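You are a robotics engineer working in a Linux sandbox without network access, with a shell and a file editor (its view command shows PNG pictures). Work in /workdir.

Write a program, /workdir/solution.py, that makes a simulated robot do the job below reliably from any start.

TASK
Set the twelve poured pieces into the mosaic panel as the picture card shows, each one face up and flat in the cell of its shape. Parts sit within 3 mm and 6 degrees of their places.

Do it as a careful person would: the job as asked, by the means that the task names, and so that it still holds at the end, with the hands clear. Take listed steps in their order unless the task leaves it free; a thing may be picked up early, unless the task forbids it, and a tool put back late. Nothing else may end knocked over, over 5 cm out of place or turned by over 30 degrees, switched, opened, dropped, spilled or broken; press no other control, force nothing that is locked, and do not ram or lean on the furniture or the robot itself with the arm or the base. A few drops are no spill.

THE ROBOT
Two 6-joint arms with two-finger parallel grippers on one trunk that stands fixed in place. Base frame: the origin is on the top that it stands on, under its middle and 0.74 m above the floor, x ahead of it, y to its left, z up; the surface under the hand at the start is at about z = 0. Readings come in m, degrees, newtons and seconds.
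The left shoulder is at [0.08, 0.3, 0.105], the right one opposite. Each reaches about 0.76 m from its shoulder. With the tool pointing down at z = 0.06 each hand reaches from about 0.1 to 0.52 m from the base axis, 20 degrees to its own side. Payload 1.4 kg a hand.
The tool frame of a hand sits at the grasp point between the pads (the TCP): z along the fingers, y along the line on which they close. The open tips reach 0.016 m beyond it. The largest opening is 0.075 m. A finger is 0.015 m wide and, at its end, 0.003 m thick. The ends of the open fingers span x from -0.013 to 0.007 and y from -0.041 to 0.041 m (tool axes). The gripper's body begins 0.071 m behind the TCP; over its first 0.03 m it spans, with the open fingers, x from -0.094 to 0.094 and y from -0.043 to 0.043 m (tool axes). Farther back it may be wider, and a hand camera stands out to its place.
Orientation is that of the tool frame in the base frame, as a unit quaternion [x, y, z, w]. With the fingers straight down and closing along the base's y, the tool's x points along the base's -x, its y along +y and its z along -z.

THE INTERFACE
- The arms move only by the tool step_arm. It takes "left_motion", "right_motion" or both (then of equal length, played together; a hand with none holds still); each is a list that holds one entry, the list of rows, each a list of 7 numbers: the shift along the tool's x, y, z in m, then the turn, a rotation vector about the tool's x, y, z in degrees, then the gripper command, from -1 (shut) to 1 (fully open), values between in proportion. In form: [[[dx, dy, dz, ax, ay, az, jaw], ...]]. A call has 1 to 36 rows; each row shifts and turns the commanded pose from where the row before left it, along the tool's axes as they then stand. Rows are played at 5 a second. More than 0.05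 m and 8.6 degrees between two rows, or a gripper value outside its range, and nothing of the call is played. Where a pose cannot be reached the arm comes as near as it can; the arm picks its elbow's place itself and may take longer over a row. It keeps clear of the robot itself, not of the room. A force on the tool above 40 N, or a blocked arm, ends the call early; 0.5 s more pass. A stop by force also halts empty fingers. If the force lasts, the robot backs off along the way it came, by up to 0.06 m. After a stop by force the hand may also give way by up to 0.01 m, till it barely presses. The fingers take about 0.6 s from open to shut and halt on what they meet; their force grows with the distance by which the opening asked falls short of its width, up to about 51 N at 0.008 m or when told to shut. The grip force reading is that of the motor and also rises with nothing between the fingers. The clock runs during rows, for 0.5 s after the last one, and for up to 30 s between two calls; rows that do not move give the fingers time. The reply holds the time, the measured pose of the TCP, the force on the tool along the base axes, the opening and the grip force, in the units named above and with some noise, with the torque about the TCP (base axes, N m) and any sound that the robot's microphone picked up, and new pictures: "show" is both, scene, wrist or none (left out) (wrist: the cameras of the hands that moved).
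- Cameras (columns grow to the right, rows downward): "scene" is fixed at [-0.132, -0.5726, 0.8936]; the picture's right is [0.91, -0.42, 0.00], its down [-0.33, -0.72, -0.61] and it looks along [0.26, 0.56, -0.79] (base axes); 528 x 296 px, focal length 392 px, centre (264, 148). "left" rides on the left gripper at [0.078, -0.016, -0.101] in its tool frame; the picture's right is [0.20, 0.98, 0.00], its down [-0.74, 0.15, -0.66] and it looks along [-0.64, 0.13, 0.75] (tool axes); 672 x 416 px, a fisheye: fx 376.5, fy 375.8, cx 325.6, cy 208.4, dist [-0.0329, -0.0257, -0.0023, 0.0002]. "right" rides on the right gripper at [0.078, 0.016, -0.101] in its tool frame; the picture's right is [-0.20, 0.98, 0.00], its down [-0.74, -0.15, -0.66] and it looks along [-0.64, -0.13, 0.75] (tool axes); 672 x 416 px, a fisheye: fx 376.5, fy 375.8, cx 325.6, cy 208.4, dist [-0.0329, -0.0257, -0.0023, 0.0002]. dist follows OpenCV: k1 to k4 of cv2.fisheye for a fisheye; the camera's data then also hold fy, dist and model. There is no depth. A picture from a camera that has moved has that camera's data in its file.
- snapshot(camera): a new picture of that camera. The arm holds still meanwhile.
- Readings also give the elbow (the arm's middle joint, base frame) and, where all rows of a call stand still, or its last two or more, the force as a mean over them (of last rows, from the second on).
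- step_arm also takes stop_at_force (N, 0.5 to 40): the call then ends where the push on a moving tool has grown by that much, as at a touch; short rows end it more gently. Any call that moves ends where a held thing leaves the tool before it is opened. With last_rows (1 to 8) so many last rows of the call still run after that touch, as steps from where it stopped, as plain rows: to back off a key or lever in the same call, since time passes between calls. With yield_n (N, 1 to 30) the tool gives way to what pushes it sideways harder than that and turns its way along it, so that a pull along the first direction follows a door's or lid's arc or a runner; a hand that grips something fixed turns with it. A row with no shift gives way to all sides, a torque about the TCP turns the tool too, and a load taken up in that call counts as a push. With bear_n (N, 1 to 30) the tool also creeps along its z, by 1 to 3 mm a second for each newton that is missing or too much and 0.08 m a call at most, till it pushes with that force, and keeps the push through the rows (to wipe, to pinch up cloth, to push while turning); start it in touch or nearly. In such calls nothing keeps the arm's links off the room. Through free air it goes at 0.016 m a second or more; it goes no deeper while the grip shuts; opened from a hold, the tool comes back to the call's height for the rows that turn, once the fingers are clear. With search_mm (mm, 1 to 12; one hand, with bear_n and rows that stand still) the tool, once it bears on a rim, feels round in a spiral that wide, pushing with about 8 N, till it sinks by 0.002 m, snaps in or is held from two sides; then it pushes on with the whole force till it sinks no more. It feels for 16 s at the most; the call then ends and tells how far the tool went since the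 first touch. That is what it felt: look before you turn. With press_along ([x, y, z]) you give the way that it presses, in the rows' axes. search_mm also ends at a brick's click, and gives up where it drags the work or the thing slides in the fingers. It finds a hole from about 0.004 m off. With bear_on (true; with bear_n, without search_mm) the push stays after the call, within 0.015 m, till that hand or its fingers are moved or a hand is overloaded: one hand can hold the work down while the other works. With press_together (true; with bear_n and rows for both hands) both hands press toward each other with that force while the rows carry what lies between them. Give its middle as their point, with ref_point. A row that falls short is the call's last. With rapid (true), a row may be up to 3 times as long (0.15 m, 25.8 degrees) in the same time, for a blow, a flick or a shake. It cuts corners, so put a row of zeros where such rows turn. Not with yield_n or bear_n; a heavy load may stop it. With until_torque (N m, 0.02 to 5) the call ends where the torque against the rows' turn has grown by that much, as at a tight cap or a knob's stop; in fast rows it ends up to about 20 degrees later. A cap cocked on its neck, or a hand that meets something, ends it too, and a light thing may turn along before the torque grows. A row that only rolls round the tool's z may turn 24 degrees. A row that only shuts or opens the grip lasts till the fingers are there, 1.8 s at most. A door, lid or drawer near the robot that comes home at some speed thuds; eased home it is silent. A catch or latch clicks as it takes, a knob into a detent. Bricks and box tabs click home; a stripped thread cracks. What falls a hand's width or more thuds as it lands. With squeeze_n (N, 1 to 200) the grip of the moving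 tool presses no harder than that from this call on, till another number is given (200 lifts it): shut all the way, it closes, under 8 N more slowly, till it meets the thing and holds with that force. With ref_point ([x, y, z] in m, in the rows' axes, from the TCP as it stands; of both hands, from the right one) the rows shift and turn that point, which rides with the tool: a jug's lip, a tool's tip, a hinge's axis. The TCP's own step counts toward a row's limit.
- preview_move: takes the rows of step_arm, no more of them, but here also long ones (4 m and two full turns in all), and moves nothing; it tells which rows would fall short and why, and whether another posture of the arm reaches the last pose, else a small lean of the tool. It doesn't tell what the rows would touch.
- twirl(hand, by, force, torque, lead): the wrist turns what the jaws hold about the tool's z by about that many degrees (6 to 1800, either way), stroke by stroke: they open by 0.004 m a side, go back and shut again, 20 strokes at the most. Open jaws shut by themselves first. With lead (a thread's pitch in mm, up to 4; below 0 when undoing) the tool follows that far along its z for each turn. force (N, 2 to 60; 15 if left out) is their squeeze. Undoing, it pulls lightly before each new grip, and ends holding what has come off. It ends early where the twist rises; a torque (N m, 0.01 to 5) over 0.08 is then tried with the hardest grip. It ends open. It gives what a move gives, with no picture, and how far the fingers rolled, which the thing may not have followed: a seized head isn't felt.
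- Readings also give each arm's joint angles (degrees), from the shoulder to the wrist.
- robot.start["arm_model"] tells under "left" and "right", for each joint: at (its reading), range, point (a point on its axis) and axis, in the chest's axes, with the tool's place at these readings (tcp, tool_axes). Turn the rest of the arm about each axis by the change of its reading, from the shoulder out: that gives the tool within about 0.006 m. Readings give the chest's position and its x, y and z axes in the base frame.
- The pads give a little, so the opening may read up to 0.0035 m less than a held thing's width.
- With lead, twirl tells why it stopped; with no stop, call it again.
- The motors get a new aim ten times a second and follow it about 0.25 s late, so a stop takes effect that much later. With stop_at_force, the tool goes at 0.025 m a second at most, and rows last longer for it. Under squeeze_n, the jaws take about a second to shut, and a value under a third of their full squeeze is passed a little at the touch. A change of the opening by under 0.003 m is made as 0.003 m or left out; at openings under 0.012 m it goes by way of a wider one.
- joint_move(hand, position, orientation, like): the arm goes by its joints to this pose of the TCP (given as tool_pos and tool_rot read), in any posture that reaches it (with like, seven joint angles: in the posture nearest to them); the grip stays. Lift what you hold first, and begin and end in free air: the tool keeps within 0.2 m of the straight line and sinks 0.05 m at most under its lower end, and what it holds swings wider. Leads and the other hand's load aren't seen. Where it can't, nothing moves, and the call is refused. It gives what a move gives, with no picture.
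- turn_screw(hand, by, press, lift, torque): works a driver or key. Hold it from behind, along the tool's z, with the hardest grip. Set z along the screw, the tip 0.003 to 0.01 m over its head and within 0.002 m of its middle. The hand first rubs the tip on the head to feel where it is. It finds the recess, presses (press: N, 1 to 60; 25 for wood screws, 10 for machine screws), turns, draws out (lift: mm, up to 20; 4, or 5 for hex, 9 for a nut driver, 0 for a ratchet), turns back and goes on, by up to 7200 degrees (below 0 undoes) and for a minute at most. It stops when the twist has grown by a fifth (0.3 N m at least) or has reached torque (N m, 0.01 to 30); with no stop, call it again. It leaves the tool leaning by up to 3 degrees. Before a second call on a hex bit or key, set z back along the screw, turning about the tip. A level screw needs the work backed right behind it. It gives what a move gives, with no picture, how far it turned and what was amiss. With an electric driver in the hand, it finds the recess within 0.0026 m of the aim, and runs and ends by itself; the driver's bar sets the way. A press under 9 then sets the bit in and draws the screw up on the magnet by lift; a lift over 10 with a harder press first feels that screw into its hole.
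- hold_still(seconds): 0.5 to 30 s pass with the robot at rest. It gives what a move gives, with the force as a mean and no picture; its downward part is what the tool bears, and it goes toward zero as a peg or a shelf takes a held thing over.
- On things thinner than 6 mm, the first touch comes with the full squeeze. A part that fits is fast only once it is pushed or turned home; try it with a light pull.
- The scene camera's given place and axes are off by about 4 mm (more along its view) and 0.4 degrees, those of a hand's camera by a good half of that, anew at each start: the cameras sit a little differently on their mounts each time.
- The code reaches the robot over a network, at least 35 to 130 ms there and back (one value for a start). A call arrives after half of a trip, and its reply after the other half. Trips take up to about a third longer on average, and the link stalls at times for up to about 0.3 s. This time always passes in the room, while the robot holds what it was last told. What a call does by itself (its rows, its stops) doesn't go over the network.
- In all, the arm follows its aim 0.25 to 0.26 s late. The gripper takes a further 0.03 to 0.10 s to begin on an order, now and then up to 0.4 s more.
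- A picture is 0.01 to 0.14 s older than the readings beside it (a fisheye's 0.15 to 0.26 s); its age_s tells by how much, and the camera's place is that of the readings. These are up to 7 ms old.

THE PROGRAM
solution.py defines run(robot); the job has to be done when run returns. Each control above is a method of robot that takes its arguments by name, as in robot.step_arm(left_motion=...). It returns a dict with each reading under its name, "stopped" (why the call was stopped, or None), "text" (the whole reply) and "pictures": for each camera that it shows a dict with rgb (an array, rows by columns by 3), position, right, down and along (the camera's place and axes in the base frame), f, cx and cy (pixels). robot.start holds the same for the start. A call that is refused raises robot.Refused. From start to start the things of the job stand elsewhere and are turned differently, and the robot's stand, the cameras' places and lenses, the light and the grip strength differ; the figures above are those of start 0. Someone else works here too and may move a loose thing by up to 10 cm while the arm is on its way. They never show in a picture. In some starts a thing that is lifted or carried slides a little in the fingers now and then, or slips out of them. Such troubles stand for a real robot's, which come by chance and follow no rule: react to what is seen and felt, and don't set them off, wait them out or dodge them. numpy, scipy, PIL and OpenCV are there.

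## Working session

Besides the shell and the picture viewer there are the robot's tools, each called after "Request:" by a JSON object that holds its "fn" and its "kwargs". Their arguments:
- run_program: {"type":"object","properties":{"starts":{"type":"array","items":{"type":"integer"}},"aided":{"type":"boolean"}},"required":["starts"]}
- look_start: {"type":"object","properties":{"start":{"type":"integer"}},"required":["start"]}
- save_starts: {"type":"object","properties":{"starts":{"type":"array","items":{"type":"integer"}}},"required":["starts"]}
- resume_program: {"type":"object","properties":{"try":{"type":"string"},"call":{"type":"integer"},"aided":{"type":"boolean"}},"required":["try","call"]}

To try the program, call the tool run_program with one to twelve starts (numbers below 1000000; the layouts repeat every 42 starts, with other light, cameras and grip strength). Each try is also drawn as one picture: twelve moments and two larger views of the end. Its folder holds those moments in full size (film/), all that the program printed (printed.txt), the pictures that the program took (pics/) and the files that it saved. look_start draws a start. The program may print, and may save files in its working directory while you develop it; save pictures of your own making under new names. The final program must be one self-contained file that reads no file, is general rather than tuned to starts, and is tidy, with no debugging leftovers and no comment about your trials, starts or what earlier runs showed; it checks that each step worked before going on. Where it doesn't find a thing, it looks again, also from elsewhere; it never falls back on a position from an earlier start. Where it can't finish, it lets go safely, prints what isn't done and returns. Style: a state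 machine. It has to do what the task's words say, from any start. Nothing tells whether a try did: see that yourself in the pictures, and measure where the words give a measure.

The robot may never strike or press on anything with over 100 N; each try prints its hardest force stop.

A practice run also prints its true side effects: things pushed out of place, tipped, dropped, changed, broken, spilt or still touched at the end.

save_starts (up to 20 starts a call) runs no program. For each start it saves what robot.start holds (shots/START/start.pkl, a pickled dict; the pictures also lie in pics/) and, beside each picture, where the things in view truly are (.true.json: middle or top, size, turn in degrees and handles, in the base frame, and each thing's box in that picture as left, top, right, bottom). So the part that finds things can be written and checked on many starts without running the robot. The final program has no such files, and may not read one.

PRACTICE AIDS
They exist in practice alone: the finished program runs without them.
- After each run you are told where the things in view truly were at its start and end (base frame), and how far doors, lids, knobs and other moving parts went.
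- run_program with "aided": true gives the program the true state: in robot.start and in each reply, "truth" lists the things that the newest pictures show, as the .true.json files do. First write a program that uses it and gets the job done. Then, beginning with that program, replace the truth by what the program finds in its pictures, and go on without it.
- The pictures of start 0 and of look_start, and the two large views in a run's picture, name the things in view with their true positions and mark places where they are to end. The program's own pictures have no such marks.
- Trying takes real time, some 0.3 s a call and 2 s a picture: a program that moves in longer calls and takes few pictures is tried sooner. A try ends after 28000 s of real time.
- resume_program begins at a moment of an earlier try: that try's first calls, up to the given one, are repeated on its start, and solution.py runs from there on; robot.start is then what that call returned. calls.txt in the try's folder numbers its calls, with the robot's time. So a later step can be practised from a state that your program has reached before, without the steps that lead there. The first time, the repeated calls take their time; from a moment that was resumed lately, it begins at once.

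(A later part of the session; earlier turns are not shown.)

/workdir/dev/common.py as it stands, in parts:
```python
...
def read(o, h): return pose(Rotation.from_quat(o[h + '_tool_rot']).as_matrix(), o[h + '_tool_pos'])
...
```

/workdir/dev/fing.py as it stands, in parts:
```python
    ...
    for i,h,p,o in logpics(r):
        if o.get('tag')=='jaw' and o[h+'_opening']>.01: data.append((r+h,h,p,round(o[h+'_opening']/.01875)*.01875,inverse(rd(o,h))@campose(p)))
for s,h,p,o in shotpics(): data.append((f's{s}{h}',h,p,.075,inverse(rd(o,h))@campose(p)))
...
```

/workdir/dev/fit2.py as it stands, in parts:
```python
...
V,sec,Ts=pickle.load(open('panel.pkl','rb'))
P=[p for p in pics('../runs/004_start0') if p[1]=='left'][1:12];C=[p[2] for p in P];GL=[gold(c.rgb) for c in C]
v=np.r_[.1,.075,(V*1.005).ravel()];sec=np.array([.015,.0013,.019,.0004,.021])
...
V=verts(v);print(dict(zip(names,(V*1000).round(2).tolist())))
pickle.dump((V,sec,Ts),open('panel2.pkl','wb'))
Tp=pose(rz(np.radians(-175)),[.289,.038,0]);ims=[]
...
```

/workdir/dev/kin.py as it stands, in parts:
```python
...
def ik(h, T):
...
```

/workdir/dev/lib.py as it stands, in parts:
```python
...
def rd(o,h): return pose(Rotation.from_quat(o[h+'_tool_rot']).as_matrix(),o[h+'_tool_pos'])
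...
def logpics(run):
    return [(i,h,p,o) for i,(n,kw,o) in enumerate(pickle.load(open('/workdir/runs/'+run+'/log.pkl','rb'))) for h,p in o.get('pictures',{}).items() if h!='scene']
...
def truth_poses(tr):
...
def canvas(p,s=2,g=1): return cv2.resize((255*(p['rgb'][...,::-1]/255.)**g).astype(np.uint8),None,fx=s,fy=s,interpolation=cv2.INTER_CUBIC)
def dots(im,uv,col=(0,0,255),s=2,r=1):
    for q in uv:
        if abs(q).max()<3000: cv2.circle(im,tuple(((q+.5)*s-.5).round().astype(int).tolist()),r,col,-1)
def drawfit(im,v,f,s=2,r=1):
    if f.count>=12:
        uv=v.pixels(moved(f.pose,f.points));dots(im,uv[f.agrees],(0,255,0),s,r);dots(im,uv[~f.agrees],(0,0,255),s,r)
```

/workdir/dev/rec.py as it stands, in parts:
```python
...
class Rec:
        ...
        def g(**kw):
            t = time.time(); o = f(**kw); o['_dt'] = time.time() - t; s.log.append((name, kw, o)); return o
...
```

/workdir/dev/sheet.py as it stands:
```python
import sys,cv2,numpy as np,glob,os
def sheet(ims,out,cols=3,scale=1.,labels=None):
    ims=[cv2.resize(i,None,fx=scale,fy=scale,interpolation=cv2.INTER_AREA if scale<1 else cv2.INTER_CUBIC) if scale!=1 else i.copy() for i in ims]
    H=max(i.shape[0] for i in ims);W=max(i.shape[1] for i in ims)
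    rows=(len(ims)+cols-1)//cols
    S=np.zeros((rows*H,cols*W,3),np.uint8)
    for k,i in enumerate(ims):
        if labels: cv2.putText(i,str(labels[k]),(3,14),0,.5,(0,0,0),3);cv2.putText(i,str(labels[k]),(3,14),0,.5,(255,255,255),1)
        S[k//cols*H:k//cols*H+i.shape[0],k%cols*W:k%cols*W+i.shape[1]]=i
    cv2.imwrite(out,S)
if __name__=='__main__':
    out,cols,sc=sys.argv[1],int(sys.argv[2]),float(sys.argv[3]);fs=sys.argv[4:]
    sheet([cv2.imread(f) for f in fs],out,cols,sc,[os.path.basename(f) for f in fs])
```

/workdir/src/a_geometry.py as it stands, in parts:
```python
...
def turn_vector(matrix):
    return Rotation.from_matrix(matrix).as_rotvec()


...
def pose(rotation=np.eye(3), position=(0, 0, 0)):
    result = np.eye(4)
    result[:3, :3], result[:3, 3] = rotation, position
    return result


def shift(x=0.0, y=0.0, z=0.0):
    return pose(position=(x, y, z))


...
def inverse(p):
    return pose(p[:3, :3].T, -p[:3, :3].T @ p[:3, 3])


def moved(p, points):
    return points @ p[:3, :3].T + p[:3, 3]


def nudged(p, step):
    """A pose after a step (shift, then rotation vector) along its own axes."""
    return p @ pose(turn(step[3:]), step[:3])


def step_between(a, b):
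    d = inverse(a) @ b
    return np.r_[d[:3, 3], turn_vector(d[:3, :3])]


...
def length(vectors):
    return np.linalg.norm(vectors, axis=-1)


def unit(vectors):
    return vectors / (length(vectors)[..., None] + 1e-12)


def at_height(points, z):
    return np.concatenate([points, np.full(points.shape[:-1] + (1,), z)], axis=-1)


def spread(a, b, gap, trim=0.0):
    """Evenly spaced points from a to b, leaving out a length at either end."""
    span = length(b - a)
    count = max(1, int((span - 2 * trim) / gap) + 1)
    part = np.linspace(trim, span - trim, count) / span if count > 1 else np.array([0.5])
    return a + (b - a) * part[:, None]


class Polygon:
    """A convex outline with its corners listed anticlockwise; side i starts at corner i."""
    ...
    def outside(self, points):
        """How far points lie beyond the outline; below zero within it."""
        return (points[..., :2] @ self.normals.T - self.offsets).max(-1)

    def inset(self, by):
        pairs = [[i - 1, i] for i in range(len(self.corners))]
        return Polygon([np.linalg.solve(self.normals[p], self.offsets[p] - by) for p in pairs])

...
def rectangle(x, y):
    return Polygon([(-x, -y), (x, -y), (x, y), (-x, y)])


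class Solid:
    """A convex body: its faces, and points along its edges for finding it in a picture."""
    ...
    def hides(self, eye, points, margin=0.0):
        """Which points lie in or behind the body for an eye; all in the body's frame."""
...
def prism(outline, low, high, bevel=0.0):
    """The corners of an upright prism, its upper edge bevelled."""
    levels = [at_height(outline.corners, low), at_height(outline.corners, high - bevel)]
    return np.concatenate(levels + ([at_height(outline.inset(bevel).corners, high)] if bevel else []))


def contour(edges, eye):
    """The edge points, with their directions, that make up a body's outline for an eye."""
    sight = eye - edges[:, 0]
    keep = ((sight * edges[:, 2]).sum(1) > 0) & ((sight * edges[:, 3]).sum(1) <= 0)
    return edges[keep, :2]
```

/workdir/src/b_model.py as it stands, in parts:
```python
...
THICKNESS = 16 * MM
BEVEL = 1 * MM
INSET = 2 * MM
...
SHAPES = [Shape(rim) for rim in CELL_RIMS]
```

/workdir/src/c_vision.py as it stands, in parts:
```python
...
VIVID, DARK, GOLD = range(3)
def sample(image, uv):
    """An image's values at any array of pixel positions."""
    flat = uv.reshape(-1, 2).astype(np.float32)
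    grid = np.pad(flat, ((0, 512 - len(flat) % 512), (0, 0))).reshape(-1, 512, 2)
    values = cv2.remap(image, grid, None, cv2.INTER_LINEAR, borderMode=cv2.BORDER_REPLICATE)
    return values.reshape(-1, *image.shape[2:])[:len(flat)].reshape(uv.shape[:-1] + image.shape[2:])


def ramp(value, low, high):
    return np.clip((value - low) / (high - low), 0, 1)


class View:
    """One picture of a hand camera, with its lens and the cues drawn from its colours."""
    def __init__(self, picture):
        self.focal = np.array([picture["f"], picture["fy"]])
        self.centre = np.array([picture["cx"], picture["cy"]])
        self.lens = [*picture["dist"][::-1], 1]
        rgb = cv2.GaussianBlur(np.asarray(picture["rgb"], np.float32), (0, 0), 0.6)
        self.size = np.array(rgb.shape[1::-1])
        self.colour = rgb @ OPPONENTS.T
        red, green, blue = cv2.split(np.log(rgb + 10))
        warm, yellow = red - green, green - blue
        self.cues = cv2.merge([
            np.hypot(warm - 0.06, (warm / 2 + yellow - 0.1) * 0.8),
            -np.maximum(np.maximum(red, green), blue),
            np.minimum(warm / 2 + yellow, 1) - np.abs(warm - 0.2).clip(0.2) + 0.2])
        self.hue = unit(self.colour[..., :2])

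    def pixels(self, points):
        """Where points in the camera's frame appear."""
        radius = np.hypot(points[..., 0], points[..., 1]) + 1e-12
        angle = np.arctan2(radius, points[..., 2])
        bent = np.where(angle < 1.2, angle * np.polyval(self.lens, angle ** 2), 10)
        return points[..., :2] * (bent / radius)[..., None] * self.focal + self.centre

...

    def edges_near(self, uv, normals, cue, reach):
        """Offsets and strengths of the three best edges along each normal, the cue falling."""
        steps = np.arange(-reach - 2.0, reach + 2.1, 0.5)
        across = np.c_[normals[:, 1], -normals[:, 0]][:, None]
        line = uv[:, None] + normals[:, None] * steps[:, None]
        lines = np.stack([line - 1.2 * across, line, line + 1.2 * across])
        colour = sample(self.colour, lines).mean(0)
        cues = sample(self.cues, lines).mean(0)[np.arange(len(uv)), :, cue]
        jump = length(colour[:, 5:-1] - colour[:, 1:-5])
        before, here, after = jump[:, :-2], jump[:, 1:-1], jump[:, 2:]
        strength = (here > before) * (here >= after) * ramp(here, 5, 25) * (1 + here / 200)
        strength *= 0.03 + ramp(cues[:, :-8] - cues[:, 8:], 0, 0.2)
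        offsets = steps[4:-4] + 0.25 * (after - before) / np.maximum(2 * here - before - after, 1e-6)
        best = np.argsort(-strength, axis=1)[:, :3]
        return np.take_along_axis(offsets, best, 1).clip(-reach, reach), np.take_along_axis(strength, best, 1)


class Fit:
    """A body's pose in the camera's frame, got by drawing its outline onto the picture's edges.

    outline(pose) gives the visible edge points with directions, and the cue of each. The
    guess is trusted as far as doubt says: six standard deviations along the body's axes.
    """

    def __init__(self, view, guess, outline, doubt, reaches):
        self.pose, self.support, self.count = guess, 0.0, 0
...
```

```bash
cd /workdir/src; python - <<'E'
s=open('c_vision.py').read()
a=s.index("        red, green, blue = cv2.split");b=s.index("    def pixels")
s=s[:a]+'''        red, green, blue = cv2.split(np.log(rgb + 10))
        warm, yellow = red - green, (red + green) / 2 - blue
        self.cues = cv2.merge([
            ramp(np.hypot(warm - 0.12, yellow - yellow.clip(-0.1, 0.42)), 0.13, 0.42),
            -1.5 * np.maximum(np.maximum(red, green), blue),
            ramp(yellow - np.abs(warm - 0.2).clip(0.2) + 0.2, 0.25, 0.8)])
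        self.hue = unit(self.colour[..., :2])

'''+s[b:]
a=s.index("    def edges_near");b=s.index("class Fit")
s=s[:a]+'''    def edges_near(self, uv, normals, cue, reach):
        """Offsets and strengths of the three best edges along each normal, the cue falling."""
        side = int(np.clip(reach, 4, 8))
        steps = np.arange(-2 * reach - side, 2 * reach + side + 1) / 2
        across = np.c_[normals[:, 1], -normals[:, 0]][:, None]
        line = uv[:, None] + normals[:, None] * steps[:, None]
        lines = np.stack([line - 1.2 * across, line, line + 1.2 * across])
        colour = sample(self.colour, lines).mean(0)
        sums = sample(self.cues, lines).mean(0)[np.arange(len(uv)), :, cue].cumsum(1)
        at = np.arange(side, len(steps) - side)
        fall = (sums[:, at - 1] - sums[:, at - side] - sums[:, at + side] + sums[:, at + 1]) / (side - 1)
        before, here, after = (length(colour[:, at + k + 2] - colour[:, at + k - 2]) for k in (-1, 0, 1))
        strength = (here > before) * (here >= after) * ramp(here, 3, 15) * (1 + here / 200)
        strength *= (0.35 if reach <= 2 else 0.03) + ramp(fall, 0.03, 0.4)
        offsets = steps[at] + 0.25 * (after - before) / np.maximum(2 * here - before - after, 1e-6)
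        best = np.argsort(-strength, axis=1)[:, :3]
        return np.take_along_axis(offsets, best, 1).clip(-reach, reach), np.take_along_axis(strength, best, 1)


'''+s[b:]
open('c_vision.py','w').write(s)
E
cd ../dev; cat > pc.py <<'E'
from lib import *
from scipy.optimize import least_squares
def piece_outline(k):
    def f(T):
        e=contour(SHAPES[k].solid.edges,inverse(T)[:3,3]);return e,np.full(len(e),VIVID)
    return f
out=[];ims=[];MT=pickle.load(open('mounts.pkl','rb'))
for r in ('008_start21','008_start6'):
    for i,h,p,o in logpics(r):
        if o.get('tag')!='piece': continue
        v=View(p);C=rd(o,h)@inverse(MT[r+h])
        for k,W in truth_poses(o['truth']).items():
            if isinstance(k,str) or length(W[:2,3]-np.array(o[h+'_tool_pos'][:2]))>.02: continue
            G=inverse(C)@W;t=time.time()
            fs=[Fit(v,G@shift(dx,dy),piece_outline(k),[.006,.006,.004,.04,.04,.1],(16,10,6,3,2)) for dx in (-.005,0,.005) for dy in (-.005,0,.005)]
            f=max(fs,key=lambda f:f.support)
            E=W@inverse(f.pose)@inverse(C);tool=rd(o,h)
            print(r[4:],h,i,k,'%.2f'%f.support,sum(g.support>f.support-.05 for g in fs),'tcp err',1000*((E@tool)[:3,3]-tool[:3,3]),turn_vector(E[:3,:3])/DEG)
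            out.append((r,i,h,k,f.pose,f.targets));im=canvas(p);drawfit(im,v,f);c=(v.pixels(f.pose[:3,3])*2).astype(int);ims.append(cv2.getRectSubPix(im,(380,360),(float(c[0]),float(c[1]+20))))
pickle.dump(out,open('pc.pkl','wb'));sheet(ims[:30],'/tmp/a.png',6,.85)
# shape bundle: per-side offsets, thickness, bevel
ns=[len(s.outline.corners) for s in SHAPES];base=np.r_[0,np.cumsum(ns)]
def pts(k,P,A,x,per):
    s=SHAPES[k].outline;d=P[:,:2]@s.normals.T-s.offsets;i=d.argmax(1);vert=abs(A[:,2])>.9
    Q=P.copy();top=P[:,2]>THICKNESS-1e-5;mid=(P[:,2]>THICKNESS-BEVEL-1e-5)&~top&~vert;bot=P[:,2]<1e-5
    Q[:,:2]+=s.normals[i]*((x[0]+per[base[k]+i]-top*x[2]+bot*x[3])*MM)[:,None];Q[:,2]+=(top*x[1]+mid*(x[1]-x[2]))*MM
    return Q,~vert
for usep in (0,1):
    def F(x):
        per=x[4:4+base[-1]];R=[]
        for (r,i,h,k,T,(P,n,m,w,A)),y in zip(out,x[4+base[-1]:].reshape(-1,6)):
            Q,ok=pts(k,P,A,x,per*usep);R.append((((v.pixels(moved(nudged(T,y*([MM]*3+[DEG]*3)),Q))*n).sum(1)-m)*np.sqrt(w))[ok&(w>.3)])
        return np.concatenate(R+[per*8,x[:4]*3,x[4+base[-1]:]*.5])
    rr=least_squares(F,np.zeros(4+base[-1]+6*len(out)),loss='soft_l1',f_scale=.4,max_nfev=8)
    print(np.median(abs(rr.fun)),'grow,thick,bevel,bottom grow',rr.x[:4]);
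    if usep: [print(k,rr.x[4+base[k]:4+base[k+1]]) for k in range(12)]
E
time python pc.py
```

```text
start21 left 13 1 0.96 9 tcp err [-1.64  0.67  0.14] [-1.15 -3.78  1.43]
start21 left 14 1 0.98 9 tcp err [1.18 0.86 2.08] [-0.63 -2.62  0.87]
start21 left 15 3 1.00 4 tcp err [-10.03  -6.56  -2.92] [-2.05 -0.15  1.32]
start21 left 16 3 0.94 3 tcp err [-7.68 -8.23 -1.36] [-1.34 -1.26  1.53]
start21 left 17 5 0.97 9 tcp err [-3.1  -2.48 -0.5 ] [-1.48 -3.62  1.05]
start21 left 19 6 1.00 9 tcp err [-2.49 -2.45 -0.18] [-1.66 -2.13  1.75]
start21 left 20 6 0.92 9 tcp err [ 0.75 -3.99  1.67] [ 0.14 -0.51  2.46]
start21 left 21 7 1.00 6 tcp err [-7.63 -6.9  -0.96] [-1.57 -0.2   1.75]
start21 left 22 7 1.00 8 tcp err [-4.83 -6.95 -0.51] [-1.02 -3.23  1.8 ]
start21 left 23 10 0.94 9 tcp err [-1.17  2.47 -0.94] [ 0.11 -4.36  1.89]
start21 left 24 10 0.96 9 tcp err [1.54 5.41 0.82] [-1.35 -2.07  1.39]
start21 right 27 0 1.00 9 tcp err [-1.49  0.78 -0.04] [-0.96 -1.21  1.26]
start21 right 28 0 0.98 9 tcp err [ 0.64 -0.48  0.42] [ 0.64 -0.64  1.89]
start21 right 29 2 0.98 9 tcp err [-0.09 -0.49 -2.58] [ 0.48 -1.95  1.18]
start21 right 30 2 0.96 9 tcp err [ 1.14  1.46 -2.79] [-0.05 -1.24  1.22]
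start21 right 31 4 0.97 9 tcp err [-2.01 -0.26 -0.91] [-0.19 -1.89  1.31]
start21 right 32 4 0.78 9 tcp err [-0.46 -0.11  0.36] [-0.21 -1.73  0.88]
start21 right 33 8 1.00 8 tcp err [-0.98 -0.75  0.47] [0.99 0.1  1.15]
start21 right 34 8 0.97 4 tcp err [-0.5  -2.32  0.32] [ 1.22 -1.62  1.09]
start21 right 35 9 1.00 9 tcp err [-1.41 -0.4  -0.25] [-0.32 -1.28  0.94]
start21 right 36 9 0.94 9 tcp err [-0.34 -1.3  -0.31] [ 0.23 -2.12  0.75]
start21 right 37 11 0.95 9 tcp err [-1.53  0.02  0.07] [-0.83 -2.68  1.34]
start21 right 38 11 0.99 9 tcp err [ 0.26  0.27 -0.16] [-0.06 -2.63  0.88]
start6 left 13 1 0.96 9 tcp err [-3.04  2.01  0.71] [ 0.43 -0.8   1.99]
start6 left 14 1 0.95 9 tcp err [ 0.32 -1.39  1.12] [0.3  1.03 1.6 ]
start6 left 15 3 0.99 9 tcp err [-1.79 -1.8  -0.33] [ 0.2  -0.66  1.88]
start6 left 16 3 0.99 6 tcp err [ 1.93 -3.11 -0.26] [-0.27  0.84  1.71]
start6 left 17 5 0.79 9 tcp err [-1.5   3.06  0.25] [ 0.2  -0.57  1.6 ]
start6 left 18 5 0.97 9 tcp err [ 0.41 -0.74  0.06] [0.38 0.59 1.15]
start6 left 19 6 0.94 9 tcp err [-1.42 -3.65 -0.89] [ 0.47 -0.18  2.08]
start6 left 20 6 0.99 7 tcp err [ 1.63 -4.81 -1.32] [0.5  0.93 1.37]
start6 left 21 7 0.88 8 tcp err [ 1.05  7.97 -0.97] [ 0.19 -1.03  1.78]
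start6 left 22 7 0.95 9 tcp err [-0.04  3.05 -0.79] [ 1.2  -0.53  1.29]
start6 left 23 10 1.00 9 tcp err [-2.01  0.1   0.1 ] [ 0.2  -0.37  1.83]
start6 left 24 10 0.99 9 tcp err [ 0.8  -2.83  0.1 ] [0.63 0.86 1.8 ]
start6 right 27 2 0.99 8 tcp err [-2.77  0.5   0.16] [-0.45  2.54  2.78]
start6 right 28 2 0.99 9 tcp err [ 1.29 -2.65 -0.4 ] [-0.22  0.97  2.73]
start6 right 29 8 1.00 3 tcp err [-0.36 -5.95 -0.31] [-0.22  2.32  3.69]
start6 right 30 8 0.99 4 tcp err [ 4.87 -8.48 -1.94] [1.   0.21 2.91]
start6 right 31 11 1.00 6 tcp err [-2.2  -4.79  0.83] [-0.99  1.23  3.76]
start6 right 32 11 1.00 6 tcp err [ 3.35 -6.39 -1.  ] [-0.31  0.92  2.73]
0.11877820521269972 grow,thick,bevel,bottom grow [ 0.05 -0.18  0.18  0.01]
0.1128841117978355 grow,thick,bevel,bottom grow [ 0.06 -0.14  0.14 -0.02]
0 [0. 0. 0. 0.]
1 [-0.   -0.03  0.05 -0.   -0.03  0.03]
2 [-0.02  0.02 -0.04  0.02]
3 [-0.01 -0.    0.02 -0.03  0.03]
4 [-0.05  0.03 -0.01  0.04 -0.08  0.07]
5 [ 0.02 -0.03  0.02 -0.   -0.01]
6 [ 0.    0.   -0.01  0.01  0.   -0.01]
7 [-0.    0.   -0.    0.01 -0.  ]
8 [ 0.06 -0.15  0.04 -0.07]
9 [ 0.  0.  0.  0. -0.]
10 [ 0.09 -0.05  0.07 -0.11  0.05 -0.09]
11 [ 0.03 -0.02  0.03 -0.01]
real	0m19.974s
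user	0m23.457s
sys	0m0.176s
```

```bash
cd /workdir/dev; sed -i 's/^BEVEL = 1 \* MM/BEVEL = 1.2 * MM/' ../src/b_model.py; cat > hue.py <<'E'
from lib import *
import kin
from scipy.optimize import least_squares
out=pickle.load(open('pc.pkl','rb'));MT=pickle.load(open('mounts.pkl','rb'))
LP={r:{(i,h):(p,o) for i,h,p,o in logpics(r)} for r in ('008_start21','008_start6')}
res=.5*MM;xs=np.arange(-100*MM+res/2,100*MM,res);ys=-np.arange(-75*MM+res/2,75*MM,res);X=np.stack(np.meshgrid(xs,ys),-1)
acc=np.zeros(X.shape[:2]+(3,));wt=np.zeros(X.shape[:2])
for r,i,h,k,T,_ in out:
    p,o=LP[r][i,h];v=View(p);s=SHAPES[k];Q=X-s.seat[:2,3];m=s.outline.outside(Q)<-1.3*MM
    c=sample(p['rgb'].astype(np.float32),v.pixels(moved(T,at_height(Q[m],THICKNESS))));w=((c.max(1)-c.min(1))/c.max(1))**4
    acc[m]+=c*w[:,None];wt[m]+=w
tex=acc/(wt[...,None]+1e-9);pickle.dump((tex,wt>0),open('tex.pkl','wb'))
hv=unit((tex@OPPONENTS.T)[...,:2])*(wt>0)[...,None];hv=cv2.GaussianBlur(hv,(0,0),4)+1e-3*cv2.GaussianBlur(hv,(0,0),10)
g=hv[5::10,5::10];code=np.round(np.arctan2(g[...,1],g[...,0])/(15*DEG)).astype(int)%24
print('\n'.join(''.join(chr(97+c) for c in row) for row in code))
cv2.imwrite('/tmp/a.png',cv2.resize(tex[...,::-1].astype(np.uint8),None,fx=2.5,fy=2.5))
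for r in LP:
  for hand in ('left','right'):
    D=[]
    for r2,i,h,k,T,_ in out:
        if (r2,h)!=(r,hand): continue
        p,o=LP[r][i,h];W=truth_poses(o['truth'])[k];D.append((kin.ik(h,rd(o,h)),W@inverse(T)@MT[r+h]))
    E=np.degrees([kin.ik(hand,T)-q for q,T in D]);print(r,hand);print(np.c_[E,np.degrees([q for q,T in D])].round(1))
E
python hue.py
```

```text
ttuutrqqpoooooomkiijjjkiggffffgffeeeeeee
ttuutrrqpoooooomkiijjjkiggffffgfeeeeeeee
ttuusqrqoooooonljiijjjkjggfgfgffeeeeeeee
tuutsqqqonoooonljiikjjkjggfgfffeeeeeeeee
uuutsqqqonoooonlkjikkjjkhggggfeeeeeeeeee
uuutrqqqonooooomlkjjjkjkigggffeeeeeeeedd
uuutrqqqpnoooooomlkjjjjjjgggggeeeeeeeedd
uuutrqqqpoooooooonmlkjjjkhggggeeeeeeedcc
uuutsqrqponoooooooonnljjjigggfeeeeeedccc
uuttsqqqrpnoooooooooonkjjjggggeeeeeedccc
uutttrqqqqqonooooooooomjjjggggeeeeeecccc
tttttsqqqqqpoonnoooooonjjjggffeeeeedcccc
tttttsqqqqqqqppppoonoonkjkggggeeeeedcccc
qrstttrqqrqqqrqqqppnoonkjkgggfeeeedccccc
qqqrssrqqqrqqqqrrqpooomjjjgggfeeeedccccc
qqqqqqqqqqqrqrqqrqooonljjhgffeeeeedccccc
qqqqqqqqqqqrqqqqqooolllkigggfeeeedcccccc
oopqqqqqqqrqqqqpoooojjkjgggffeeeedcccccc
ooooopqqqqppoppooomljjkggggfeeeedccccccb
oooooooopooppponnmkkjhggggfeeeedccccccba
ooonnooooopppolklkkjhggggfeeeeedcccccbaa
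oonooooopoonnmjjkmigffffffeeeedcccccbbaa
ooooonmmmmmmlkkkihggffffeeeeeecccccbbaaa
noonmmljkmllllligggffffeeeeeedcccccbaaaa
ooomklllmlmmkihhgggggfeeeeeeedccccbaaaaa
oonkjllllkljihhggggffeeeeeedcccccbbaaaaa
oomkikklmkjhggggggffeeeeeeecccccbbaaaabb
onljjjjkkiggggggggfeeeeeeeecccdcbaaaaaba
omkijjjkjhggggggggeeeeeeeedcccccbbaaabaa
nmjijijkiggffggggfeeeeeeedcccccbbbaaabaa
008_start21 left
[[ -0.7  -4.    5.8  -5.5  -1.2   0.8  -0.9  34.2  76.8  68.9  89.8 -46.8]
 [ -0.6  -2.3   3.1  -3.2  -1.1   0.3 -10.1  34.2  78.   67.7  90.   46.7]
 [  1.9  -0.9   1.4  -2.5  -0.5   3.3  69.8   4.2 117.1  58.7  89.9 -44.8]
 [  2.3  -1.2   1.3  -2.    0.4   3.8  55.9   4.6 118.1  57.6  90.1  43.8]
 [  0.3  -4.4   3.   -2.5  -0.5   1.4  14.7 -10.2 130.8  59.2  90.4 -42. ]
 [  0.   -2.5   3.   -3.1  -0.7   1.8  21.2  19.6  98.1  62.1  90.  -45.8]
 [  0.5  -0.5   0.2  -0.2   0.2   3.   10.3  19.7  99.4  60.9  90.2  45.7]
 [  1.9  -0.9   0.7  -1.2  -0.7   3.7  53.5 -11.6 131.9  59.8  90.1 -41.8]
 [  3.   -3.5   2.3  -2.    1.2   4.8  34.4 -11.2 132.9  58.4  90.1  41.9]
 [ -1.4  -3.6   4.   -4.6  -1.4   0.6 -19.4  13.5 106.4  60.2  90.3 -45.1]
 [ -1.9  -0.2   0.2  -1.1  -2.3  -0.5 -31.6  13.5 107.5  58.9  90.1  45.3]]
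008_start21 right
[[  1.   -1.1   0.9  -0.8   1.2  -0.2  11.5   6.2 114.9  58.9  89.6  44.2]
 [ -0.1  -1.    0.8  -0.7  -0.3  -2.   25.2   6.4 116.1  57.3  90.  -44.6]
 [  1.   -1.4   1.5  -1.7   1.2  -0.2  51.4  -4.  125.4  58.5  89.8  43. ]
 [  0.8   0.1   0.7  -1.2   1.2  -0.4  68.   -3.7 126.3  57.1  90.  -42.9]
 [  0.7  -2.2   1.6  -1.2   0.6  -0.6  12.4 -12.4 132.5  59.7  90.4  41.9]
 [  1.1  -1.6   1.1  -0.8   1.1   0.2  31.1 -12.  133.5  58.4  89.9 -41.9]
 [ -0.4   0.2  -0.3   0.3  -1.   -1.6  -8.6  31.   81.6  67.1  90.1  46.4]
 [ -0.8  -1.9   2.5  -2.2  -1.2  -1.8   1.   31.4  82.4  66.2  90.1 -46.4]
 [  0.1  -1.4   1.4  -1.3   0.1  -0.9  -7.6   2.9 118.5  58.3  90.2  44.6]
 [ -0.2  -2.2   2.1  -2.1  -0.   -0.9   6.1   3.5 119.2  57.3  89.7 -44.3]
 [  0.7  -2.7   3.9  -3.6   1.5  -0.6  15.   36.   73.4  70.2  90.1  47.1]
 [  0.5  -2.5   3.9  -3.8   1.1  -0.4  24.3  36.2  74.5  69.2  90.  -46.9]]
008_start6 left
[[ -0.   -1.1   1.4  -0.9   0.6   1.9  15.8  23.1  93.5  63.2  89.9 -46. ]
 [  0.2   0.8  -1.3   1.6   0.2   1.8   5.4  23.4  94.   62.6  90.   46.2]
 [  0.1  -0.9   0.8  -0.6   0.1   2.  -11.5  -6.4 127.6  58.5  90.1 -43. ]
 [  0.8   0.7  -0.5   0.6   0.1   2.5 -28.4  -5.9 128.4  57.5  90.   42.9]
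 [ -0.5  -0.9   0.6  -0.2   0.4   1.1  23.7 -12.1 132.3  59.9  89.8 -42. ]
 [  0.3   0.6  -0.4   0.5   0.3   1.4   4.9 -12.  133.6  58.6  90.2  41.7]
 [  0.4  -0.6   1.1  -0.9   0.4   2.5 -18.7  33.   78.6  68.1  90.2 -46.6]
 [  0.9   0.3  -0.2   0.5   0.9   2.3 -28.2  33.4  79.1  67.5  90.   46.5]
 [ -0.7  -1.5   1.6  -0.4   1.    1.1  62.9  -8.4 129.3  59.   90.  -42.8]
 [  0.2  -0.1   0.2   0.4   1.2   1.5  45.1  -8.  130.1  57.8  90.1  42.3]
 [ -0.1  -0.6   0.8  -0.6   0.2   1.7  -1.5  28.5  85.7  65.5  90.2 -46.6]
 [  0.6   0.5  -0.8   1.    0.8   2.4 -11.3  29.1  85.7  65.1  89.9  46.2]]
008_start6 right
[[  0.5   2.   -2.5   3.    0.4  -2.2   1.3  18.3 100.3  61.2  89.8  45.5]
 [ -0.2   0.7  -0.8   1.    0.   -3.   12.7  18.8 100.8  60.5  89.9 -45.7]
 [ -1.1   1.9  -1.5   1.8  -0.7  -4.8  26.4   1.5 120.   58.2  89.9  44. ]
 [ -2.3  -1.    1.4  -0.8  -0.9  -5.2  41.2   1.7 121.2  57.   89.9 -44. ]
 [ -0.    1.2  -2.1   2.4   0.5  -3.8  20.7  40.1  67.4  72.5  90.2  47.2]
 [ -0.8   0.6  -0.8   1.1  -0.1  -3.5  29.   40.2  68.3  71.5  90.  -46.8]]
```

View /tmp/a.png

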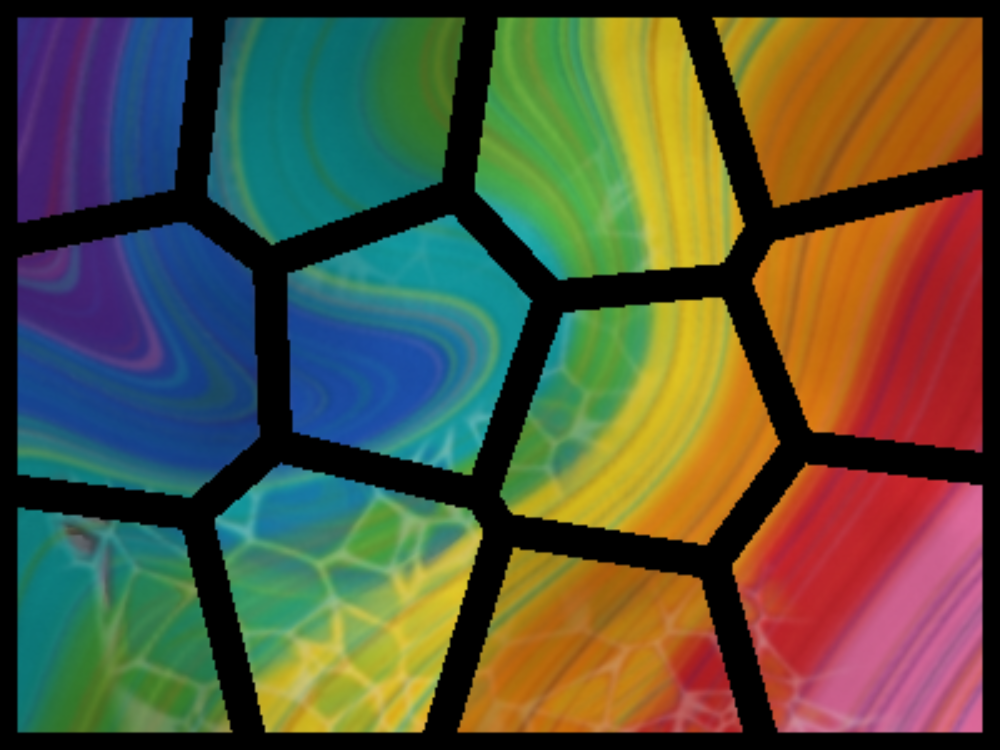

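```bash
cd /workdir/dev; python hue.py | head -30 > hues.txt; python - <<'E'
rows=open('hues.txt').read().split()
txt='\n'.join('    '+rows[i]+' '+rows[i+1] for i in range(0,30,2))
open('../src/b_model.py','w').write('''
# ---------------------------------------------------------------- the things of the job

# Where the panel's ribs meet, in mm from its middle, and the junctions round each cell.
JUNCTIONS = dict(
    A=(-100, -75), B=(-49.4, -75), C=(-13, -75), D=(53, -75), E=(100, -75), F=(100, -19.2),
    G=(100, 41.5), H=(100, 75), I=(38, 75), J=(-3.2, 75), K=(-57.6, 75), L=(-100, 75),
    M=(-100, 26.2), N=(-100, -22.8), a=(-62.2, 34.3), b=(-46.1, 22.4), c=(-44.8, -14),
    d=(-60.9, -27.9), e=(-8.7, 36.1), f=(10.2, 15.6), g=(46.7, 19.2), h=(52.5, 29.5),
    i=(59.7, -14.2), j=(42.7, -37.6), k=(0.3, -30.8), l=(-3.7, -24.1))
CELL_RIMS = "ABdN BCklcd CDjk DEFij NdcbaM clfeb lkjigf iFGhg MaKL abeJK efghIJ hGHI".split()

# The picture on the card, row by row from the top: a letter for the hue of each 5 mm
# square, in steps of 15 degrees from a (pink) over f (yellow) and q (blue) to u (violet).
PICTURE = """
'''+txt+'''
""".split()
HUES = np.array([[ord(letter) - ord("a") for letter in row] for row in PICTURE]) * 15 * DEG

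THICKNESS = 16 * MM
BEVEL = 1.2 * MM
INSET = 1.95 * MM
FLOOR = 15 * MM
RIB_TOP = 21 * MM
RIB_HALF = 1.15 * MM
BOARD = rectangle(112 * MM, 87 * MM)
BOARD_SOLID = Solid(prism(BOARD, 0, FLOOR, 2 * MM), gap=4 * MM, trim=4 * MM, shortest=0.05)
RIB_FIELD = rectangle(101 * MM, 76 * MM)
RIB_FIELD_SOLID = Solid(prism(RIB_FIELD, FLOOR, RIB_TOP), shortest=1)


def hue_at(points):
    """The picture's hue, as a unit vector, at points of the panel."""
    row = np.clip((75 * MM - points[..., 1]) / (5 * MM), 0, 29).astype(int)
    column = np.clip((100 * MM + points[..., 0]) / (5 * MM), 0, 39).astype(int)
    return np.stack([np.cos(HUES[row, column]), np.sin(HUES[row, column])], -1)


def rib_solid(a, b):
    side = unit(np.array([b[1] - a[1], a[0] - b[0]])) * RIB_HALF
    outline = Polygon([a + side, b + side, b - side, a - side])
    return Solid(prism(outline, FLOOR, RIB_TOP, 0.85 * MM), gap=3 * MM, trim=4 * MM, shortest=10 * MM)


RIBS = [[np.array(JUNCTIONS[name]) * MM for name in ends]
        for ends in sorted({min(rim[i - 1], rim[i]) + max(rim[i - 1], rim[i])
                            for rim in CELL_RIMS for i in range(len(rim))})]
RIB_EDGES = np.concatenate([rib_solid(a, b).edges for a, b in RIBS])


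class Shape:
    """One piece. Its frame has the panel's axes and lies under its middle."""

    def __init__(self, rim):
        self.cell = Polygon([np.array(JUNCTIONS[name]) * MM for name in rim])
        middle = self.cell.inset(INSET).middle()
        self.seat = shift(*middle, FLOOR)
        self.outline = Polygon(self.cell.inset(INSET).corners - middle)
        self.solid = Solid(prism(self.outline, 0, THICKNESS, BEVEL))


SHAPES = [Shape(rim) for rim in CELL_RIMS]


# ---------------------------------------------------------------- the hand

OPEN = 75 * MM
TIP = 16 * MM
# A finger's cross-sections from the tip upward: z, x from, x to, thickness (mm, tool axes).
FINGER = np.array([(16, -7.2, 5.3, 3.2), (-12.3, -28.5, 6.2, 7.6), (-44, -55, 6.5, 20.4),
                   (-62, -70, 7, 23)]) * MM


def hand_solids(opening):
    """The parts of the hand that its camera sees, in the tool's frame."""
    parts = [[(x, side * (opening / 2 + y), z) for z, *span, thick in FINGER[k:k + 2]
              for x in span for y in (0, thick)] for side in (-1, 1) for k in range(3)]
    wide = max(opening / 2 + 0.024, 0.045)
    parts.append(list(itertools.product((-0.096, 0.006), (-wide, wide), (-0.09, -0.052))))
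    return [Solid(corners, shortest=1) for corners in parts]


def finger_contour(opening):
    """Points and directions along the outline of both fingers, as the camera sees it."""
    (z0, back, front, end), (z1, back1, front1, knee), (z2, _, front2, root) = FINGER[:3]
    chain = np.array([(back1, 0.5 * MM, z1), (back, 0.5 * MM, z0), (front, 0.5 * MM, z0),
                      (front, end, z0), (front1, knee, z1), (front2, root, z2)]) + (0, opening / 2, 0)
    return np.array([(point, side * unit(a - b)) for side in (-1, 1)
                     for a, b in zip(chain[:-1] * (1, side, 1), chain[1:] * (1, side, 1))
                     for point in spread(a, b, 0.5 * MM if length(a - b) < 5 * MM else 2 * MM, 0.7 * MM)])

''')
E
cat > pan.py <<'E'
from lib import *
from scipy.optimize import least_squares
V,sec,Ts=pickle.load(open('panel2.pkl','rb'))
P=[p for p in logpics('004_start0') if p[1]=='left'][1:12]
MT=pickle.load(open('mounts.pkl','rb'))
def outline(hand,mount):
    def f(T):
        eye=inverse(T)[:3,3];a=contour(RIB_EDGES,eye);b=contour(BOARD_SOLID.edges,eye);b=b[~RIB_FIELD_SOLID.hides(eye,b[:,0])]
        e=np.concatenate([a,b]);cue=np.r_[np.full(len(a),GOLD),np.full(len(b),DARK)]
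        X=moved(inverse(mount)@T,e[:,0]);ok=~np.any([s.hides(inverse(mount)[:3,3],X,1.5*MM) for s in hand],0)
        return e[ok],cue[ok]
    return f
out=[];ims=[]
for (i,h,p,o),T in zip(P,Ts):
    v=View(p);hs=hand_solids(o[h+'_opening']);t=time.time()
    f=Fit(v,T,outline(hs,MT['s0left']),[.003]*3+[.02]*3,(5,3,2));print(i,f.count,f.support,step_between(T,f.pose)/([MM]*3+[DEG]*3),time.time()-t)
    out.append(f);im=canvas(p,2,.8);drawfit(im,v,f);ims.append(im)
    uv=np.stack(np.meshgrid(np.arange(0,672,6),np.arange(0,416,6)),-1).reshape(-1,2).astype(float)
    m=(uv-v.centre)/v.focal;td=length(m);th=td.copy()
    for _ in range(10): th=np.minimum(td/np.polyval(v.lens,th**2),1.3)
    X=moved(inverse(MT['s0left']),np.c_[m*(np.sin(th)/td)[:,None],np.cos(th)]*.4)
    dots(im,uv[np.any([s.hides(inverse(MT['s0left'])[:3,3],X,1.5*MM) for s in hs],0)],(255,100,0))
sheet([ims[5],ims[7]],'/tmp/a.png',1)
levels=[(0,FLOOR),(0,RIB_TOP-.85*MM),(0,RIB_TOP),(1,0),(1,FLOOR-2*MM),(1,FLOOR)]
RA=np.array([r[0] for r in RIBS]);RB=np.array([r[1] for r in RIBS]);names=list(JUNCTIONS);JP=np.array([JUNCTIONS[n] for n in names])*MM
ia=length(RA[:,None]-JP).argmin(1);ib=length(RB[:,None]-JP).argmin(1)
prep=[]
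for f in out:
    Pt,n,m,w,A=f.targets;board=RIB_FIELD.outside(Pt)>3*MM
    t=(((Pt[:,None,:2]-RA)*(RB-RA)).sum(-1)/((RB-RA)**2).sum(1)).clip(0,1);foot=RA+(RB-RA)*t[...,None];k=length(foot-Pt[:,None,:2]).argmin(1);t=t[np.arange(len(k)),k]
    out_=np.c_[A[:,1],-A[:,0]];out_*=np.sign((out_*(Pt[:,:2]-np.where(board[:,None],0,foot[np.arange(len(k)),k]))).sum(1))[:,None]
    lv=np.array([[b==bb and abs(z-zz)<1e-5 for bb,zz in levels].index(True) for b,z in zip(board,Pt[:,2])])
    prep.append((Pt,n,m,w,board,k,t,out_,lv))
print(np.bincount(np.concatenate([p[-1] for p in prep])))
freeJ=np.array([[abs(abs(x)-.1)>1e-6,abs(abs(y)-.075)>1e-6] for x,y in JP])
def F(x):
    d=x[:12].reshape(6,2)*MM;dj=x[12:64].reshape(-1,2)*MM*freeJ;R=[]
    for f,(Pt,n,m,w,board,k,t,o,lv),y in zip(out,prep,x[64:].reshape(-1,6)):
        Q=Pt+np.c_[o*d[lv,:1]+(dj[ia[k]]*(1-t[:,None])+dj[ib[k]]*t[:,None])*~board[:,None],d[lv,1]]
        R.append((((v.pixels(moved(nudged(f.pose,y*([MM]*3+[DEG]*3)),Q))*n).sum(1)-m)*np.sqrt(w))[w>.4])
    return np.concatenate(R+[x[:64]*.5,[x[1]*100]])
r=least_squares(F,np.zeros(64+6*len(out)),loss='soft_l1',f_scale=.4,max_nfev=10)
print(np.median(abs(F(0*r.x))),np.median(abs(r.fun)));print(r.x[:12].reshape(6,2));print(dict(zip(names,(JP*1000+r.x[12:64].reshape(-1,2)*freeJ).round(2).tolist())))
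E
python pan.py
```

```text
5 860 0.9058139534883721 [-0.06  0.25  0.12  0.3   0.25 -0.02] 0.02191948890686035
6 734 0.8514986376021798 [-0.02  0.    0.49  0.24  0.16  0.12] 0.02175426483154297
7 615 0.8910569105691057 [ 0.09 -0.04  0.53 -0.14  0.13 -0.04] 0.01747727394104004
8 615 0.8747967479674796 [ 0.19  0.06  0.77  0.51  0.01 -0.16] 0.019044876098632812
9 779 0.834403080872914 [ 0.15  0.24  0.15  0.45 -0.14  0.07] 0.020664691925048828
10 655 0.8793893129770992 [ 0.26 -0.01  1.03  0.08  0.21  0.02] 0.018689632415771484
11 475 0.9136842105263158 [ 0.22  0.05  0.45 -0.1   0.48  0.1 ] 0.013637065887451172
12 548 0.8704379562043796 [ 0.22 -0.09  0.88  0.37  0.17 -0.08] 0.014341592788696289
13 400 0.845 [-0.11  0.29 -0.34  0.33 -0.44 -0.04] 0.012343168258666992
14 444 0.9481981981981982 [ 0.54 -0.8   1.91  0.   -0.17 -0.24] 0.013481855392456055
15 295 0.8745762711864407 [ 0.68 -1.24  1.69 -0.6  -0.03  0.14] 0.011430740356445312
[2718 2530  200  208  644  120]
0.3749997027903915 0.17866798546115803
[[ 0.14 -0.  ]
 [-0.16  0.82]
 [ 0.21  0.54]
 [-1.31 -5.46]
 [-0.01  0.53]
 [ 0.2   0.44]]
{'A': [-100.0, -75.0], 'B': [-49.38, -75.0], 'C': [-13.02, -75.0], 'D': [53.08, -75.0], 'E': [100.0, -75.0], 'F': [100.0, -19.18], 'G': [100.0, 41.32], 'H': [100.0, 75.0], 'I': [37.98, 75.0], 'J': [-3.22, 75.0], 'K': [-57.74, 75.0], 'L': [-100.0, 75.0], 'M': [-100.0, 25.73], 'N': [-100.0, -22.65], 'a': [-62.07, 34.17], 'b': [-46.07, 22.19], 'c': [-44.81, -14.08], 'd': [-60.87, -28.01], 'e': [-8.56, 35.92], 'f': [10.18, 15.71], 'g': [46.75, 19.06], 'h': [52.55, 29.33], 'i': [59.78, -14.13], 'j': [42.86, -37.66], 'k': [0.27, -30.8], 'l': [-3.63, -24.08]}
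```

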